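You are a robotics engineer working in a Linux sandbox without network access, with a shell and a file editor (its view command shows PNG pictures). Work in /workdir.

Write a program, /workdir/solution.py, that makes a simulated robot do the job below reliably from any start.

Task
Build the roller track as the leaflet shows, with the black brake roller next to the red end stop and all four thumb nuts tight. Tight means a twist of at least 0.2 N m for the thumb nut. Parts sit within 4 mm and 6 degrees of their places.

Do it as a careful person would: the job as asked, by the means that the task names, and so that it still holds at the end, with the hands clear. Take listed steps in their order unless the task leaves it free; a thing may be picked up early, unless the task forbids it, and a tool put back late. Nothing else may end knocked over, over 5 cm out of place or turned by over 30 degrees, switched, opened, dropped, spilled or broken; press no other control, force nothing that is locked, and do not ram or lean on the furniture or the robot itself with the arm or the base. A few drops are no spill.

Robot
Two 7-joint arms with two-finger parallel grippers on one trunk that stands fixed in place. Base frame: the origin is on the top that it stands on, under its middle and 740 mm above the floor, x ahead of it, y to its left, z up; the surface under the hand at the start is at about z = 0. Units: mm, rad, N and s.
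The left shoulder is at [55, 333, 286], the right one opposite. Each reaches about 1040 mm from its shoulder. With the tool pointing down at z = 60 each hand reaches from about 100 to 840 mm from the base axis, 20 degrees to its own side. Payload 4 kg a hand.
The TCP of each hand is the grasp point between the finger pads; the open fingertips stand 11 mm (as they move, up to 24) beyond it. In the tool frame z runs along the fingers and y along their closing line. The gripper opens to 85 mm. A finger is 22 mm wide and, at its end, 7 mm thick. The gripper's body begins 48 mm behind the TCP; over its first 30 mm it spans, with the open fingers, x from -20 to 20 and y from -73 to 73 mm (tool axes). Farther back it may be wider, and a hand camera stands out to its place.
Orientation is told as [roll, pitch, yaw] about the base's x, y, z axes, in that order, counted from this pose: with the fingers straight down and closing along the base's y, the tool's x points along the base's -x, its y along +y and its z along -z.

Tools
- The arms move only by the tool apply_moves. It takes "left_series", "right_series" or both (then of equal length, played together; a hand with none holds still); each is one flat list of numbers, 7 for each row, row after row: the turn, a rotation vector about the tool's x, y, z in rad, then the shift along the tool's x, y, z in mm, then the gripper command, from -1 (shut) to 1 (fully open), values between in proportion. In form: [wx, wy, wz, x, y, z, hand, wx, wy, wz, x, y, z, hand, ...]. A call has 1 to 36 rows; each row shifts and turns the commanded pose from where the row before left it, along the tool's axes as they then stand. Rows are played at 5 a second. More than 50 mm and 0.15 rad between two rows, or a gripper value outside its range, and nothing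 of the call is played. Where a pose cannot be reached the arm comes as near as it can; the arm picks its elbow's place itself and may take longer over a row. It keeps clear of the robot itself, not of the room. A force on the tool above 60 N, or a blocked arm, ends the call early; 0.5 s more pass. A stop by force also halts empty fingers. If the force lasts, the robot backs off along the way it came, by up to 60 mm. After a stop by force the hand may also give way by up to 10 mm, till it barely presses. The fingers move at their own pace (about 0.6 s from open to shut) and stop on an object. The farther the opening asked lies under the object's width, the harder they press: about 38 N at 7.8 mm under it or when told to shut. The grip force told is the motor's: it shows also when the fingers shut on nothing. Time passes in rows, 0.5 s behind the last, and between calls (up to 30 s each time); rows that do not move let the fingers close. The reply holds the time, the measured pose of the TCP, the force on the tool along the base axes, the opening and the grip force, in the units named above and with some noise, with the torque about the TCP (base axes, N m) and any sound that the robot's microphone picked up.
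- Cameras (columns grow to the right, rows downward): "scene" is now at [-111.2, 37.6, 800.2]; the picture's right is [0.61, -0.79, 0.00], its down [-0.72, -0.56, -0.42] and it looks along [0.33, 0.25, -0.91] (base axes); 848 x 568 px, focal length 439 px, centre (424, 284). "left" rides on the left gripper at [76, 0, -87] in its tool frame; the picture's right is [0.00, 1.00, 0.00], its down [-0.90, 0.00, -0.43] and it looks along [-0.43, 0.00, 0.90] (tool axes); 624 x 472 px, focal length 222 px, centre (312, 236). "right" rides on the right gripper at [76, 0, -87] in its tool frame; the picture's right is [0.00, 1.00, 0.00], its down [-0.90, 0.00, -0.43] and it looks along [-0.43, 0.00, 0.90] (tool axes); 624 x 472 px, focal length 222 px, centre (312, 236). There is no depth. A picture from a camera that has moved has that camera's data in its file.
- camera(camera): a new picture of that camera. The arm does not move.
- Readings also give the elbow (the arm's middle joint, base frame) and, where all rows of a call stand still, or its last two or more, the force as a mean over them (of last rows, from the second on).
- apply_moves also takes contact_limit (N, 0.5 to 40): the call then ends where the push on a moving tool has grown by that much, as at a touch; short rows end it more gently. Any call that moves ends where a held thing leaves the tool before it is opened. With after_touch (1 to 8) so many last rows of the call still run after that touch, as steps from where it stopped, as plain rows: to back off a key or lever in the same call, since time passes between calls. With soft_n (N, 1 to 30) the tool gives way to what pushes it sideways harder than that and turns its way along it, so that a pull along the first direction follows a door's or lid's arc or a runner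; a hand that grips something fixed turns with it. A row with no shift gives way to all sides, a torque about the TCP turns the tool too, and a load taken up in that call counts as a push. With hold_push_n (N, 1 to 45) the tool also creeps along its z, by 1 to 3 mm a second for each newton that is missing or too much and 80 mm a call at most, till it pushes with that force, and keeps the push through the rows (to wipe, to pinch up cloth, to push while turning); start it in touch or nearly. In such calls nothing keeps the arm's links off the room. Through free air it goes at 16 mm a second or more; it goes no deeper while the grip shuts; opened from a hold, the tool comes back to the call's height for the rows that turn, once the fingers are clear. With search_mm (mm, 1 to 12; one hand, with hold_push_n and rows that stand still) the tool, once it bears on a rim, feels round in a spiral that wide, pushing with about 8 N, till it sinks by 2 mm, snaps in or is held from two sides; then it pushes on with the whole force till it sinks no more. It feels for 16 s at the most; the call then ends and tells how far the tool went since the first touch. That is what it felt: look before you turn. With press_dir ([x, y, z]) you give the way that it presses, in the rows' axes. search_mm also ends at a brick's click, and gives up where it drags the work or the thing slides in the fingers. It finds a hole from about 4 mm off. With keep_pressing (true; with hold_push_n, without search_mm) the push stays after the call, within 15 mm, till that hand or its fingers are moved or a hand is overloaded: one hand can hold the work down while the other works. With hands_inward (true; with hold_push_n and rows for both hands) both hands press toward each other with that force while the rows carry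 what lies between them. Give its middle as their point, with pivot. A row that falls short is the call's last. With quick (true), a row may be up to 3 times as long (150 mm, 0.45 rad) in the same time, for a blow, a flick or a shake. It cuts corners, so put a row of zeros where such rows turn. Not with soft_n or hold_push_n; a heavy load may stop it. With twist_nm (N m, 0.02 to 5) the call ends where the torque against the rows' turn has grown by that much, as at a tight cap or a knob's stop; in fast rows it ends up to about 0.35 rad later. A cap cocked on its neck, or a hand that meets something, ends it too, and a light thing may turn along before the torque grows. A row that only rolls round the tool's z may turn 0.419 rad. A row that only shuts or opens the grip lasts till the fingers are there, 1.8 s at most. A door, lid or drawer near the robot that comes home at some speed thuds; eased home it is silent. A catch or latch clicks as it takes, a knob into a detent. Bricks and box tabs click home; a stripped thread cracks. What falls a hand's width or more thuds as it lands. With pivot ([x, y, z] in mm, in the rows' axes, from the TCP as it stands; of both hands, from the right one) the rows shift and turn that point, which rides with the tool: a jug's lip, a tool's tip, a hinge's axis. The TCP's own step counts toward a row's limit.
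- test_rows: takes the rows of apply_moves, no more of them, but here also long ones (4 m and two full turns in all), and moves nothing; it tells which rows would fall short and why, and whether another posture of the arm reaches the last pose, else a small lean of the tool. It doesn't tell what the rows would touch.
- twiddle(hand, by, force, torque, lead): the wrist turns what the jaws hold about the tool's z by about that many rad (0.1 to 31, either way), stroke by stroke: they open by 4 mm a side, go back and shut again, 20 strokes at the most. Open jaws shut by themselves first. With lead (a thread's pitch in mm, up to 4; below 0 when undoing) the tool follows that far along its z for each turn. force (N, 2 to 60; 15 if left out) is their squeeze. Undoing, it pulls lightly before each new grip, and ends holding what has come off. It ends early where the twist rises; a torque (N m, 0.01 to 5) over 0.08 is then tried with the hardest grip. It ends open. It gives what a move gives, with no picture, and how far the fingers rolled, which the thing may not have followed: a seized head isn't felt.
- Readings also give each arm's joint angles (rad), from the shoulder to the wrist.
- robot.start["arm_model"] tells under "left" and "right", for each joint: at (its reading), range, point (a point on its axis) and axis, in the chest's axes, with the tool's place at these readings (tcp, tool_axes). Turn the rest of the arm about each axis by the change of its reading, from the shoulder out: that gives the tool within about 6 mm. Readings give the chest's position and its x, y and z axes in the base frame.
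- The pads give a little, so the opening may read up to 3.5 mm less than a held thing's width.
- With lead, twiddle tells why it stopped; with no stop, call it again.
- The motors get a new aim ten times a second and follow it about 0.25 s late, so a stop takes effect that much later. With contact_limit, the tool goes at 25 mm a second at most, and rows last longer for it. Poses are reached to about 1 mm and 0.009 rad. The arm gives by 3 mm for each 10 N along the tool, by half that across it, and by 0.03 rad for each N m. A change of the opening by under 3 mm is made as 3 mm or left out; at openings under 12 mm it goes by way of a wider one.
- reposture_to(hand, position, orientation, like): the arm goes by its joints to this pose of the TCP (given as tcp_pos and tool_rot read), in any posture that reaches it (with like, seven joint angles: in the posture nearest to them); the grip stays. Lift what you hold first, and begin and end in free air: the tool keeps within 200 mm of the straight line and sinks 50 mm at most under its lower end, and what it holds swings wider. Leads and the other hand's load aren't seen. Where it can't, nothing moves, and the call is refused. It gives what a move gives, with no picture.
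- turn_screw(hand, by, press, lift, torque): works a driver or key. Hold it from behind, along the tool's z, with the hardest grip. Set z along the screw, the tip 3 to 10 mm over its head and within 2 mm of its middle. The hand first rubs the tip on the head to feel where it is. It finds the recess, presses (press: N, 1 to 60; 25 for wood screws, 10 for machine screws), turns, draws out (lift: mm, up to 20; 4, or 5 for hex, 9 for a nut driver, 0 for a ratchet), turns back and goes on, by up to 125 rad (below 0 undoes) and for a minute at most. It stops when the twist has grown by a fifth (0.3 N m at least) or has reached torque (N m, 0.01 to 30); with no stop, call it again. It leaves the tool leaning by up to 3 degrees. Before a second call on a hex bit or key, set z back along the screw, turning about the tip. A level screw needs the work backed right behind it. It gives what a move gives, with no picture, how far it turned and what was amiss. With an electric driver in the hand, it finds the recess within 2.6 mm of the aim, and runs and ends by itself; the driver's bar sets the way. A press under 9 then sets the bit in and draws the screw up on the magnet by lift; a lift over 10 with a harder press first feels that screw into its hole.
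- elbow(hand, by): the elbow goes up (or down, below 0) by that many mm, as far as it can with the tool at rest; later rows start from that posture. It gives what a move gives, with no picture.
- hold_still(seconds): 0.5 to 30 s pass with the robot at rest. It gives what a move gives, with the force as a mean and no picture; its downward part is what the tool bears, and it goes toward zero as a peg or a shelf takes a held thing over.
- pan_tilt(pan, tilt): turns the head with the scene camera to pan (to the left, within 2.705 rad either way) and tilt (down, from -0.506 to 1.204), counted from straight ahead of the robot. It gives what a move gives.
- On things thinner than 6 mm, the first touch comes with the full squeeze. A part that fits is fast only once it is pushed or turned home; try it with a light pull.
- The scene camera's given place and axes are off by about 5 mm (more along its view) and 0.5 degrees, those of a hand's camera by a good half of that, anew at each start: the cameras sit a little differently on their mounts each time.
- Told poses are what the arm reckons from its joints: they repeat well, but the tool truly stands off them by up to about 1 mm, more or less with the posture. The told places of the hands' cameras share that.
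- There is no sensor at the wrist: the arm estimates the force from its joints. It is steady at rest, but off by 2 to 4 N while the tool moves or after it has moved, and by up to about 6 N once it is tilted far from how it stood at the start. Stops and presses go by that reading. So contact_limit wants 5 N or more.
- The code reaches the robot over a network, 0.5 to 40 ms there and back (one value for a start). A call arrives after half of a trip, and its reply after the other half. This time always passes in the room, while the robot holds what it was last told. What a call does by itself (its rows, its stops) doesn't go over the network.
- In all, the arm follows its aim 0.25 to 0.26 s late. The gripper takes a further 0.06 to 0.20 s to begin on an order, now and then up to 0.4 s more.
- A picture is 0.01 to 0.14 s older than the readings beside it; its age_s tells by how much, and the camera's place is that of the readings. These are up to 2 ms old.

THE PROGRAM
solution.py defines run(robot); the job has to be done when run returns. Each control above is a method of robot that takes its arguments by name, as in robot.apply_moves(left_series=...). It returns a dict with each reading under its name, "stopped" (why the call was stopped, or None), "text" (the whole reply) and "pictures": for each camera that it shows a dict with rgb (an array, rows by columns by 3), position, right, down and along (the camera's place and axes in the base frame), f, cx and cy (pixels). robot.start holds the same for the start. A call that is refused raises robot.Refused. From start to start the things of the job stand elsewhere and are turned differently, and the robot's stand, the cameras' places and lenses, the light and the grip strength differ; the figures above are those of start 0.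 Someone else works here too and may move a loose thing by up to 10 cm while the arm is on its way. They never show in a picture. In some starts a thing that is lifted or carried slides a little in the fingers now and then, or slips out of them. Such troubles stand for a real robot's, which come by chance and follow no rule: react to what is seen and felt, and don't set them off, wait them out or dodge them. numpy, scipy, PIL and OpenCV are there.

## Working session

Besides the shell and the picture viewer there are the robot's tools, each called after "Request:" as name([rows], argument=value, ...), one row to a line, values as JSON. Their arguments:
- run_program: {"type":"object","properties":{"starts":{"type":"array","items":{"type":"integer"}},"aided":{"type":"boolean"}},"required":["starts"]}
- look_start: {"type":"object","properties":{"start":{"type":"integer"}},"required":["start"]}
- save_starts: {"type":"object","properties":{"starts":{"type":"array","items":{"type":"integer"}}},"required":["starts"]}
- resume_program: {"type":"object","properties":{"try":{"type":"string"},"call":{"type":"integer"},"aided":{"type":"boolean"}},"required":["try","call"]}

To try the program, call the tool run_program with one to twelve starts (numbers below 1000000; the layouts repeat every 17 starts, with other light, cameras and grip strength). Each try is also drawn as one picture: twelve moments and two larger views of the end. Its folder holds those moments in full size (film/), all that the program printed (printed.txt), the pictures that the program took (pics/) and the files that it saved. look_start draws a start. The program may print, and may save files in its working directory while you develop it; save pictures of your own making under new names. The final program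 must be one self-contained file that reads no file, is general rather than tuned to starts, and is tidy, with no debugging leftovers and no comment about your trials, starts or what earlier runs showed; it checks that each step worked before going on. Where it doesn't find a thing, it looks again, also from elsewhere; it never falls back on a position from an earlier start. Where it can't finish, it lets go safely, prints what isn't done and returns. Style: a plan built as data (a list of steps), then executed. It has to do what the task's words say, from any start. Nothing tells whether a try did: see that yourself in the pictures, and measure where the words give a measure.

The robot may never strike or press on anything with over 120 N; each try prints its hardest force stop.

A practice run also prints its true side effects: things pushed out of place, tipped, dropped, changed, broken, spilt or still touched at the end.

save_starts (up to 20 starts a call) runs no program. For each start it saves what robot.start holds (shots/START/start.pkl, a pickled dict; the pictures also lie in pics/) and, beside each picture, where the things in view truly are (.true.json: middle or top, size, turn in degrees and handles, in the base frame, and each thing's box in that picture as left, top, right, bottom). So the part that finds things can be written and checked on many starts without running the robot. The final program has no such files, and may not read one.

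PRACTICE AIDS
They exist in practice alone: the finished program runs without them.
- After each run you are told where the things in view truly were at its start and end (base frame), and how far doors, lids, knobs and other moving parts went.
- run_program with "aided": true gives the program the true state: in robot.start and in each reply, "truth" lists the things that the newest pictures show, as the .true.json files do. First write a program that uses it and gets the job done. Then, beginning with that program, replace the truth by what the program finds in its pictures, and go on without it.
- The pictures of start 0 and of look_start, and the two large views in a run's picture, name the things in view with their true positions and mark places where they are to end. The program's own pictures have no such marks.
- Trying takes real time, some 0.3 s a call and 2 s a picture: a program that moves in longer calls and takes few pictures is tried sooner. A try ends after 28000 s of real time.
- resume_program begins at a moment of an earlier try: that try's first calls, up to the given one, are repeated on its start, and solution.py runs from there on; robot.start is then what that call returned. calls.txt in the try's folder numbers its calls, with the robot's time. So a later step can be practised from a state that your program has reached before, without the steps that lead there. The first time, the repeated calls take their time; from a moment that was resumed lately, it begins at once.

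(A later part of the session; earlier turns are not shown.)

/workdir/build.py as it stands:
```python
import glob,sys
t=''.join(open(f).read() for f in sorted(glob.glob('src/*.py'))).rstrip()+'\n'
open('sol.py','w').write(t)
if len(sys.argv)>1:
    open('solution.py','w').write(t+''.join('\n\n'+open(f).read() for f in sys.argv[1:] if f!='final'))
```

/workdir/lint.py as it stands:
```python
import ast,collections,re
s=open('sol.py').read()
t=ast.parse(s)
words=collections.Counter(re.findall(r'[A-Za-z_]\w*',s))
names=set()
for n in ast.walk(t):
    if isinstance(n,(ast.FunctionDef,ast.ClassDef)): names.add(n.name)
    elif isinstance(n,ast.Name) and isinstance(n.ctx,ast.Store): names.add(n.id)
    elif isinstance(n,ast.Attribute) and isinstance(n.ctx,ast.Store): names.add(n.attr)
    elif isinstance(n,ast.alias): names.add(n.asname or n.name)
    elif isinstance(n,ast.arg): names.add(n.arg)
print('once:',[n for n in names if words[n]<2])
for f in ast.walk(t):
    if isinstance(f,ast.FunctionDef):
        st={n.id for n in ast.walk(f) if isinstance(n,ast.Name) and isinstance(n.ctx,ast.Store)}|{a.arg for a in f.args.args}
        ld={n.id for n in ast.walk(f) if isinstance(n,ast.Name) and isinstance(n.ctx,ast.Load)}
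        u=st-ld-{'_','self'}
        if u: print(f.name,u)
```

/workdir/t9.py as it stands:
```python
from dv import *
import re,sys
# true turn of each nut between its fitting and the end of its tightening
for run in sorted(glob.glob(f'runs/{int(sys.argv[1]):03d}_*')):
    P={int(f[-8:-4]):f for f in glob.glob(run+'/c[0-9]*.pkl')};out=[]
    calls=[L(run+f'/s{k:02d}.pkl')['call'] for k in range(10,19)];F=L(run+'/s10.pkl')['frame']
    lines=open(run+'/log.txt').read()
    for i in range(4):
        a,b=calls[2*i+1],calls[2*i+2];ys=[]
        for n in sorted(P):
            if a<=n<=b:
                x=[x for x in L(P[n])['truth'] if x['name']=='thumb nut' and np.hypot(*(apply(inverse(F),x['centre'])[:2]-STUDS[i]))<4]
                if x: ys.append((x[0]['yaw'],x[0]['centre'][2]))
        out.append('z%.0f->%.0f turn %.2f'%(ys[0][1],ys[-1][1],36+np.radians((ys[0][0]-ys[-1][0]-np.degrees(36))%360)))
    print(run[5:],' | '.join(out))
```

Request:
resume_program(try="062_start97", call=396, aided=true)

```text
start 97: the program ran to its end; ended at 937 s after 111 calls; force stops 0; side effects: none; picture: runs/063_start97/film.png
truly, at the start (base frame, mm): track roller middle [263.0, 946.0, 22.0], turned 110.0 degrees; track roller middle [277.0, 906.0, 22.0], turned 110.0 degrees; track roller middle [307.0, 825.0, 22.0], turned 110.0 degrees; track roller middle [322.0, 785.0, 22.0], turned 110.0 degrees; brake roller middle [290.0, 871.0, 22.0], turned 110.0 degrees; end stop middle [407.0, 172.0, 26.0], turned 156.0 degrees; guide rail middle [438.0, 514.0, 16.0], turned -96.0 degrees; guide rail middle [383.0, 312.0, 16.0], turned 0.0 degrees; thumb nut middle [40.0, 183.0, 8.0], turned 7.0 degrees; thumb nut middle [191.0, 99.0, 8.0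], turned -12.0 degrees; thumb nut middle [200.0, 194.0, 8.0], turned 81.0 degrees; thumb nut middle [247.0, 257.0, 8.0], turned 62.0 degrees; network card middle [380.0, 0.0, 26.0], turned -90.0 degrees; roll guide middle [285.0, 25.0, 27.0], turned -90.0 degrees; roll guide middle [285.0, -25.0, 27.0], turned -90.0 degrees; narrow label roll middle [405.0, -155.0, 37.0], turned 0.0 degrees
truly, at the end (base frame, mm): track roller middle [305.0, 545.0, 30.0], turned 90.0 degrees; track roller middle [305.0, 496.0, 30.0], turned 90.0 degrees; track roller middle [305.0, 596.0, 30.0], turned 90.0 degrees; track roller middle [305.0, 646.0, 30.0], turned 90.0 degrees; brake roller middle [305.0, 445.0, 30.0], turned 90.0 degrees; end stop middle [304.0, 405.0, 40.0], turned 90.0 degrees; guide rail middle [373.0, 519.0, 56.0], turned -90.0 degrees; guide rail middle [237.0, 520.0, 56.0], turned 90.0 degrees; thumb nut middle [373.0, 368.0, 56.0], turned 13.0 degrees; thumb nut middle [237.0, 368.0, 56.0], turned -47.0 degrees; thumb nut middle [373.0, 672.0, 56.0], turned -21.0 degrees; thumb nut middle [237.0, 672.0, 56.0], turned -65.0 degrees; leaflet middle [587.0, 593.0, 133.0], turned -89.0 degrees; battery pack middle [225.0, -630.0, 28.0], turned -90.0 degrees; spare printer cover middle [375.0, -595.0, 32.0], turned -90.0 degrees; bearing clip middle [215.0, -570.0, 9.0], turned -90.0 degrees
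```

```bash
cd /workdir && python3 build.py dev.py && rm -rf runs/063_* runs/056_* && mkdir -p src_063 && cp src/*.py src_063/
```

```text
(no output)
```

Request:
run_program(starts=[97,99,100,101,170,171,172,173], aided=true)

```text
start 97: the program ran to its end; ended at 980 s after 529 calls; force stops 0; side effects: none; picture: runs/064_start97/film.png
truly, at the start (base frame, mm): track roller middle [263.0, 946.0, 22.0], turned 110.0 degrees; track roller middle [277.0, 906.0, 22.0], turned 110.0 degrees; track roller middle [307.0, 825.0, 22.0], turned 110.0 degrees; track roller middle [322.0, 785.0, 22.0], turned 110.0 degrees; brake roller middle [290.0, 871.0, 22.0], turned 110.0 degrees; end stop middle [407.0, 172.0, 26.0], turned 156.0 degrees; guide rail middle [438.0, 514.0, 16.0], turned -96.0 degrees; guide rail middle [383.0, 312.0, 16.0], turned 0.0 degrees; thumb nut middle [40.0, 183.0, 8.0], turned 7.0 degrees; thumb nut middle [191.0, 99.0, 8.0], turned -12.0 degrees; thumb nut middle [200.0, 194.0, 8.0], turned 81.0 degrees; thumb nut middle [247.0, 257.0, 8.0], turned 62.0 degrees; network card middle [380.0, 0.0, 26.0], turned -90.0 degrees; roll guide middle [285.0, 25.0, 27.0], turned -90.0 degrees; roll guide middle [285.0, -25.0, 27.0], turned -90.0 degrees; narrow label roll middle [405.0, -155.0, 37.0], turned 0.0 degrees
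truly, at the end (base frame, mm): track roller middle [305.0, 496.0, 30.0], turned 90.0 degrees; track roller middle [304.0, 545.0, 30.0], turned 90.0 degrees; track roller middle [305.0, 595.0, 30.0], turned 90.0 degrees; track roller middle [304.0, 646.0, 30.0], turned 90.0 degrees; brake roller middle [305.0, 445.0, 30.0], turned 90.0 degrees; end stop middle [306.0, 405.0, 40.0], turned 90.0 degrees; guide rail middle [373.0, 519.0, 56.0], turned -90.0 degrees; guide rail middle [237.0, 519.0, 56.0], turned 90.0 degrees; thumb nut middle [373.0, 368.0, 56.0], turned -76.0 degrees; thumb nut middle [237.0, 368.0, 56.0], turned -52.0 degrees; thumb nut middle [373.0, 672.0, 56.0], turned -20.0 degrees; thumb nut middle [237.0, 672.0, 56.0], turned -63.0 degrees; battery pack middle [225.0, -630.0, 28.0], turned -90.0 degrees; spare printer cover middle [375.0, -595.0, 32.0], turned -90.0 degrees; bearing clip middle [215.0, -570.0, 9.0], turned -90.0 degrees; bearing clip middle [215.0, -515.0, 9.0], turned -90.0 degrees
The track is built.

start 99: the program ran to its end; ended at 917 s after 541 calls; force stops 0; side effects: none; picture: runs/064_start99/film.png
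truly, at the start (base frame, mm): track roller middle [117.0, 216.0, 22.0], turned 102.0 degrees; track roller middle [126.0, 174.0, 22.0], turned 102.0 degrees; track roller middle [144.0, 90.0, 22.0], turned 102.0 degrees; track roller middle [153.0, 48.0, 22.0], turned 102.0 degrees; brake roller middle [133.0, 138.0, 22.0], turned 102.0 degrees; end stop middle [653.0, -329.0, 26.0], turned -40.0 degrees; guide rail middle [339.0, -387.0, 16.0], turned 28.0 degrees; guide rail middle [521.0, -323.0, 16.0], turned 45.0 degrees; thumb nut middle [566.0, -449.0, 8.0], turned 157.0 degrees; thumb nut middle [401.0, -558.0, 8.0], turned 169.0 degrees; thumb nut middle [499.0, -440.0, 8.0], turned 15.0 degrees; thumb nut middle [680.0, -424.0, 8.0], turned -176.0 degrees; leaflet middle [523.0, 67.0, 133.0], turned -45.0 degrees; peel bar middle [601.0, -594.0, 14.0], turned -45.0 degrees; roll guide middle [643.0, -523.0, 27.0], turned -45.0 degrees; roll guide middle [679.0, -559.0, 27.0], turned -45.0 degrees
truly, at the end (base frame, mm): track roller middle [325.0, -176.0, 30.0], turned 135.0 degrees; track roller middle [290.0, -141.0, 30.0], turned 135.0 degrees; track roller middle [254.0, -106.0, 30.0], turned 135.0 degrees; track roller middle [219.0, -70.0, 30.0], turned 135.0 degrees; brake roller middle [360.0, -212.0, 30.0], turned 135.0 degrees; end stop middle [390.0, -240.0, 40.0], turned -45.0 degrees; guide rail middle [259.0, -208.0, 56.0], turned -45.0 degrees; guide rail middle [356.0, -111.0, 56.0], turned 135.0 degrees; thumb nut middle [152.0, -100.0, 56.0], turned -128.0 degrees; thumb nut middle [248.0, -4.0, 56.0], turned 38.0 degrees; thumb nut middle [367.0, -315.0, 56.0], turned -2.0 degrees; thumb nut middle [463.0, -219.0, 56.0], turned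 138.0 degrees
fit thumb nut 2: stopped in row 19 (right hand): the held thing left the tool; the commanded pose is now the measured one
The track is built.

start 100: the program ran to its end; ended at 826 s after 491 calls; force stops 0; side effects: none; picture: runs/064_start100/film.png
truly, at the start (base frame, mm): track roller middle [107.0, 209.0, 22.0], turned 136.0 degrees; track roller middle [138.0, 179.0, 22.0], turned 136.0 degrees; track roller middle [200.0, 119.0, 22.0], turned 136.0 degrees; track roller middle [231.0, 89.0, 22.0], turned 136.0 degrees; brake roller middle [165.0, 153.0, 22.0], turned 136.0 degrees; end stop middle [733.0, -306.0, 26.0], turned -6.0 degrees; guide rail middle [370.0, -397.0, 16.0], turned -140.0 degrees; guide rail middle [565.0, -322.0, 16.0], turned 45.0 degrees; thumb nut middle [347.0, -503.0, 8.0], turned -36.0 degrees; thumb nut middle [523.0, -599.0, 8.0], turned 96.0 degrees; thumb nut middle [525.0, -467.0, 8.0], turned 140.0 degrees; thumb nut middle [649.0, -364.0, 8.0], turned -166.0 degrees; leaflet middle [515.0, 77.0, 133.0], turned -45.0 degrees; roll guide middle [643.0, -523.0, 27.0], turned -45.0 degrees; peel bar middle [601.0, -594.0, 14.0], turned -45.0 degrees; roll guide middle [679.0, -559.0, 27.0], turned -45.0 degrees
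truly, at the end (base frame, mm): track roller middle [325.0, -176.0, 30.0], turned -45.0 degrees; track roller middle [289.0, -142.0, 30.0], turned -45.0 degrees; track roller middle [255.0, -105.0, 30.0], turned 135.0 degrees; track roller middle [220.0, -70.0, 30.0], turned 135.0 degrees; brake roller middle [361.0, -212.0, 30.0], turned 135.0 degrees; end stop middle [390.0, -240.0, 40.0], turned -45.0 degrees; guide rail middle [260.0, -208.0, 56.0], turned 135.0 degrees; guide rail middle [355.0, -111.0, 56.0], turned 135.0 degrees; thumb nut middle [367.0, -315.0, 56.0], turned -88.0 degrees; thumb nut middle [248.0, -4.0, 56.0], turned 132.0 degrees; thumb nut middle [152.0, -100.0, 56.0], turned 87.0 degrees; thumb nut middle [463.0, -218.0, 56.0], turned 166.0 degrees
The track is built.

start 101: the program ran to its end; ended at 810 s after 475 calls; force stops 0; side effects: none; picture: runs/064_start101/film.png
truly, at the start (base frame, mm): track roller middle [440.0, 378.0, 22.0], turned 70.0 degrees; track roller middle [425.0, 338.0, 22.0], turned 70.0 degrees; track roller middle [396.0, 257.0, 22.0], turned 70.0 degrees; track roller middle [381.0, 217.0, 22.0], turned 70.0 degrees; brake roller middle [412.0, 302.0, 22.0], turned 70.0 degrees; end stop middle [542.0, -380.0, 26.0], turned -85.0 degrees; guide rail middle [302.0, -225.0, 16.0], turned -174.0 degrees; guide rail middle [387.0, -293.0, 16.0], turned -1.0 degrees; thumb nut middle [158.0, -363.0, 8.0], turned -101.0 degrees; thumb nut middle [206.0, -460.0, 8.0], turned 120.0 degrees; thumb nut middle [213.0, -396.0, 8.0], turned 89.0 degrees; thumb nut middle [388.0, -413.0, 8.0], turned 38.0 degrees; leaflet middle [611.0, -45.0, 133.0], turned -89.0 degrees; roller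 rest middle [411.0, 300.0, 6.0], turned -110.0 degrees
truly, at the end (base frame, mm): track roller middle [305.0, -55.0, 30.0], turned 90.0 degrees; track roller middle [305.0, -5.0, 30.0], turned 90.0 degrees; track roller middle [305.0, 45.0, 30.0], turned 90.0 degrees; track roller middle [306.0, 95.0, 30.0], turned 90.0 degrees; brake roller middle [304.0, -106.0, 30.0], turned 90.0 degrees; end stop middle [306.0, -145.0, 40.0], turned -90.0 degrees; guide rail middle [236.0, -29.0, 56.0], turned -90.0 degrees; guide rail middle [373.0, -31.0, 56.0], turned -90.0 degrees; thumb nut middle [373.0, -182.0, 56.0], turned -97.0 degrees; thumb nut middle [373.0, 122.0, 56.0], turned 58.0 degrees; thumb nut middle [237.0, -182.0, 56.0], turned 50.0 degrees; thumb nut middle [237.0, 122.0, 56.0], turned 73.0 degrees; purple route label middle [266.0, 717.0, 75.0], turned -90.0 degrees; yellow route label middle [266.0, 656.0, 75.0], turned -90.0 degrees; label dispenser middle [301.0, 778.0, 38.0], turned -90.0 degrees; narrow label roll middle [405.0, -705.0, 37.0], turned 0.0 degrees
The track is built.

start 170: the program ran to its end; ended at 846 s after 500 calls; force stops 0; side effects: none; picture: runs/064_start170/film.png
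truly, at the start (base frame, mm): track roller middle [188.0, 785.0, 22.0], turned 118.0 degrees; track roller middle [208.0, 747.0, 22.0], turned 118.0 degrees; track roller middle [248.0, 670.0, 22.0], turned 118.0 degrees; track roller middle [268.0, 632.0, 22.0], turned 118.0 degrees; brake roller middle [226.0, 713.0, 22.0], turned 118.0 degrees; end stop middle [462.0, 21.0, 26.0], turned -160.0 degrees; guide rail middle [445.0, 307.0, 16.0], turned 95.0 degrees; guide rail middle [203.0, 133.0, 16.0], turned -15.0 degrees; thumb nut middle [210.0, -33.0, 8.0], turned 0.0 degrees; thumb nut middle [98.0, 32.0, 8.0], turned 36.0 degrees; thumb nut middle [200.0, 41.0, 8.0], turned -43.0 degrees; thumb nut middle [347.0, 27.0, 8.0], turned 11.0 degrees; network card middle [380.0, -150.0, 26.0], turned -90.0 degrees; roll guide middle [285.0, -125.0, 27.0], turned -90.0 degrees; roller rest middle [227.0, 711.0, 6.0], turned -62.0 degrees; roll guide middle [285.0, -175.0, 27.0], turned -90.0 degrees
truly, at the end (base frame, mm): track roller middle [305.0, 395.0, 30.0], turned 90.0 degrees; track roller middle [304.0, 346.0, 30.0], turned 90.0 degrees; track roller middle [305.0, 446.0, 30.0], turned 90.0 degrees; track roller middle [305.0, 495.0, 30.0], turned 90.0 degrees; brake roller middle [305.0, 295.0, 30.0], turned 90.0 degrees; end stop middle [305.0, 255.0, 40.0], turned -90.0 degrees; guide rail middle [237.0, 371.0, 56.0], turned 90.0 degrees; guide rail middle [374.0, 369.0, 56.0], turned -90.0 degrees; thumb nut middle [237.0, 218.0, 56.0], turned -89.0 degrees; thumb nut middle [373.0, 218.0, 56.0], turned -51.0 degrees; thumb nut middle [373.0, 522.0, 56.0], turned -66.0 degrees; thumb nut middle [237.0, 522.0, 56.0], turned 60.0 degrees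; spare printer cover middle [375.0, -745.0, 32.0], turned -90.0 degrees; battery pack middle [225.0, -780.0, 28.0], turned -90.0 degrees; bearing clip middle [215.0, -665.0, 9.0], turned -90.0 degrees; bearing clip middle [215.0, -720.0, 9.0], turned -90.0 degrees
fit thumb nut 4: the fingers did not get the thumb nut
The track is built.

start 171: the program ran to its end; ended at 855 s after 499 calls; force stops 0; side effects: none; picture: runs/064_start171/film.png
truly, at the start (base frame, mm): track roller middle [196.0, 293.0, 22.0], turned 128.0 degrees; track roller middle [222.0, 259.0, 22.0], turned 128.0 degrees; track roller middle [275.0, 191.0, 22.0], turned 128.0 degrees; track roller middle [301.0, 157.0, 22.0], turned 128.0 degrees; brake roller middle [245.0, 229.0, 22.0], turned 128.0 degrees; end stop middle [390.0, -455.0, 26.0], turned -90.0 degrees; guide rail middle [340.0, -345.0, 16.0], turned 0.0 degrees; guide rail middle [360.0, -405.0, 16.0], turned 5.0 degrees; thumb nut middle [72.0, -459.0, 8.0], turned -122.0 degrees; thumb nut middle [281.0, -558.0, 8.0], turned -59.0 degrees; thumb nut middle [271.0, -484.0, 8.0], turned 89.0 degrees; thumb nut middle [224.0, -503.0, 8.0], turned -28.0 degrees; leaflet middle [581.0, -93.0, 133.0], turned -99.0 degrees; network card middle [380.0, -650.0, 26.0], turned -90.0 degrees; roll guide middle [285.0, -625.0, 27.0], turned -90.0 degrees; roll guide middle [285.0, -675.0, 27.0], turned -90.0 degrees
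truly, at the end (base frame, mm): track roller middle [305.0, -155.0, 30.0], turned 90.0 degrees; track roller middle [304.0, -105.0, 30.0], turned 90.0 degrees; track roller middle [305.0, -55.0, 30.0], turned 90.0 degrees; track roller middle [305.0, -5.0, 30.0], turned 90.0 degrees; brake roller middle [304.0, -205.0, 30.0], turned 90.0 degrees; end stop middle [306.0, -245.0, 40.0], turned -90.0 degrees; guide rail middle [237.0, -129.0, 56.0], turned 90.0 degrees; guide rail middle [372.0, -130.0, 56.0], turned 90.0 degrees; thumb nut middle [373.0, -282.0, 56.0], turned -172.0 degrees; thumb nut middle [237.0, 22.0, 56.0], turned -21.0 degrees; thumb nut middle [373.0, 22.0, 56.0], turned -31.0 degrees; thumb nut middle [237.0, -282.0, 56.0], turned -78.0 degrees; purple route label middle [266.0, 617.0, 75.0], turned -90.0 degrees; yellow route label middle [266.0, 556.0, 75.0], turned -90.0 degrees; label dispenser middle [301.0, 678.0, 38.0], turned -90.0 degrees; platen roller middle [229.0, -803.0, 17.0], turned 0.0 degrees
fit guide rail 1: the fingers did not get the guide rail
The track is built.

start 172: the program ran to its end; ended at 1037 s after 546 calls; force stops 0; side effects: none; picture: runs/064_start172/film.png
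truly, at the start (base frame, mm): track roller middle [286.0, 671.0, 22.0], turned 116.0 degrees; track roller middle [305.0, 633.0, 22.0], turned 116.0 degrees; track roller middle [342.0, 555.0, 22.0], turned 116.0 degrees; track roller middle [360.0, 516.0, 22.0], turned 116.0 degrees; brake roller middle [321.0, 599.0, 22.0], turned 116.0 degrees; end stop middle [430.0, -91.0, 26.0], turned -87.0 degrees; guide rail middle [328.0, 53.0, 16.0], turned 4.0 degrees; guide rail middle [340.0, 3.0, 16.0], turned 0.0 degrees; thumb nut middle [32.0, 107.0, 8.0], turned -178.0 degrees; thumb nut middle [98.0, -151.0, 8.0], turned -50.0 degrees; thumb nut middle [305.0, -68.0, 8.0], turned 62.0 degrees; thumb nut middle [224.0, -142.0, 8.0], turned -173.0 degrees; roller rest middle [322.0, 596.0, 6.0], turned -64.0 degrees; leaflet middle [576.0, 383.0, 133.0], turned -86.0 degrees; roll guide middle [285.0, -225.0, 27.0], turned -90.0 degrees; network card middle [380.0, -250.0, 26.0], turned -90.0 degrees
truly, at the end (base frame, mm): track roller middle [305.0, 246.0, 30.0], turned 90.0 degrees; track roller middle [305.0, 295.0, 30.0], turned 90.0 degrees; track roller middle [304.0, 396.0, 30.0], turned 90.0 degrees; track roller middle [305.0, 346.0, 30.0], turned 90.0 degrees; brake roller middle [305.0, 195.0, 30.0], turned 90.0 degrees; end stop middle [306.0, 155.0, 40.0], turned -90.0 degrees; guide rail middle [237.0, 271.0, 56.0], turned 90.0 degrees; guide rail middle [373.0, 271.0, 56.0], turned -90.0 degrees; thumb nut middle [373.0, 118.0, 56.0], turned -154.0 degrees; thumb nut middle [237.0, 118.0, 56.0], turned -132.0 degrees; thumb nut middle [237.0, 422.0, 56.0], turned 92.0 degrees; thumb nut middle [373.0, 422.0, 56.0], turned -168.0 degrees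; spare printer base middle [301.0, -620.0, 28.0], turned -90.0 degrees; bearing clip middle [215.0, -765.0, 9.0], turned -90.0 degrees; spare printer cover middle [375.0, -845.0, 32.0], turned -90.0 degrees; bearing clip middle [215.0, -820.0, 9.0], turned -90.0 degrees
The track is built.

start 173: the program ran to its end; ended at 960 s after 565 calls; force stops 0; side effects: none; picture: runs/064_start173/film.png
truly, at the start (base frame, mm): track roller middle [415.0, 470.0, 22.0], turned 85.0 degrees; track roller middle [411.0, 427.0, 22.0], turned 85.0 degrees; track roller middle [403.0, 341.0, 22.0], turned 85.0 degrees; track roller middle [399.0, 299.0, 22.0], turned 85.0 degrees; brake roller middle [407.0, 390.0, 22.0], turned 85.0 degrees; end stop middle [447.0, -269.0, 26.0], turned -79.0 degrees; guide rail middle [430.0, 21.0, 16.0], turned 86.0 degrees; guide rail middle [189.0, -197.0, 16.0], turned -176.0 degrees; thumb nut middle [156.0, -314.0, 8.0], turned -166.0 degrees; thumb nut middle [150.0, -375.0, 8.0], turned -51.0 degrees; thumb nut middle [315.0, -262.0, 8.0], turned 99.0 degrees; thumb nut middle [422.0, -330.0, 8.0], turned -145.0 degrees; leaflet middle [592.0, 33.0, 133.0], turned -97.0 degrees; roller rest middle [407.0, 387.0, 6.0], turned -95.0 degrees
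truly, at the end (base frame, mm): track roller middle [304.0, 45.0, 30.0], turned 90.0 degrees; track roller middle [305.0, 95.0, 30.0], turned 90.0 degrees; track roller middle [304.0, 145.0, 30.0], turned 90.0 degrees; track roller middle [305.0, 195.0, 30.0], turned 90.0 degrees; brake roller middle [304.0, -5.0, 30.0], turned 90.0 degrees; end stop middle [304.0, -45.0, 40.0], turned -90.0 degrees; guide rail middle [373.0, 71.0, 56.0], turned 90.0 degrees; guide rail middle [237.0, 70.0, 56.0], turned -90.0 degrees; thumb nut middle [237.0, -82.0, 56.0], turned 93.0 degrees; thumb nut middle [373.0, -82.0, 56.0], turned -27.0 degrees; thumb nut middle [237.0, 222.0, 56.0], turned -11.0 degrees; thumb nut middle [373.0, 222.0, 56.0], turned -154.0 degrees; narrow label roll middle [405.0, -605.0, 37.0], turned 0.0 degrees; print head middle [305.0, -605.0, 19.0], turned -90.0 degrees; platen roller middle [229.0, -603.0, 17.0], turned 0.0 degrees; spare printer base middle [301.0, -820.0, 28.0], turned -90.0 degrees
fit thumb nut 1: stopped in row 9 (right hand): the held thing left the tool; the commanded pose is now the measured one
fit thumb nut 4: stopped in row 12 (left hand): the held thing left the tool; the commanded pose is now the measured one
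The track is built.
```

```bash
cd /workdir && python3 t9.py 64 2>&1 | tail -20; ls; wc -l src/*.py
```

```text
064_start100 z62->56 turn 38.59 | z62->56 turn 38.55 | z62->56 turn 38.57 | z62->56 turn 38.62
064_start101 z62->56 turn 38.40 | z62->56 turn 38.33 | z62->56 turn 38.40 | z62->56 turn 38.41
064_start170 z62->56 turn 38.43 | z62->56 turn 38.45 | z62->56 turn 38.47 | z62->56 turn 38.48
064_start171 z62->56 turn 38.59 | z62->56 turn 38.62 | z62->56 turn 38.62 | z62->56 turn 38.62
064_start172 z62->56 turn 38.47 | z62->56 turn 38.29 | z62->56 turn 38.41 | z62->56 turn 38.40
064_start173 z62->56 turn 38.64 | z62->56 turn 38.66 | z62->56 turn 38.66 | z62->56 turn 38.66
064_start97 z62->56 turn 38.31 | z62->56 turn 38.31 | z62->56 turn 38.33 | z62->56 turn 38.38
064_start99 z62->56 turn 38.36 | z62->56 turn 38.43 | z62->56 turn 38.41 | z62->56 turn 38.43
_e.py
_res.py
_spots.py
_t.py
_t2.py
a1.py
a2.py
a3.py
a4.py
a5.py
a6.py
a7.py
a8.py
build.py
c13.pkl
c13b.pkl
cs.py
dev.py
dv.py
e1.py
ed.py
ev.py
frames.pkl
geo.py
lay.pkl
lay.py
lg.sh
lint.py
m1.py
m7.pkl
mock.py
mont.py
pics
res.py
runs
shots
sol.py
solution.py
solution_final1.py
src
src_013
src_016
src_028
src_032
src_037
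src_041
src_052
src_063
src_final1
start0
state007.pkl
t1.py
t10.py
t11.py
t12.py
t13.py
t14.py
t15.py
t16.py
t17.py
t18.py
t19.py
t2.py
t20.py
t21.py
t22.py
t23.py
t24.py
t25.py
t26.py
t3.py
t4.py
t5.py
t6.py
t7.py
t8.py
t9.py
v
x1.py
x10.py
x11.py
x12.py
x2.py
x3.py
x4.py
x5.py
x6.py
x7.py
x8.py
x9.py
xlib.py
   98 src/10_base.py
  170 src/15_shapes.py
  134 src/20_view.py
  111 src/30_search.py
  184 src/40_fit.py
   62 src/45_room.py
  342 src/50_arm.py
  819 src/60_job.py
 1920 total
```

```bash
cd /workdir && python3 build.py final; python3 lint.py; awk 'length>120' solution.py | head; wc solution.py; diff -rq src src_063
```

```text
once: []
 1920 11834 96160 solution.py
```

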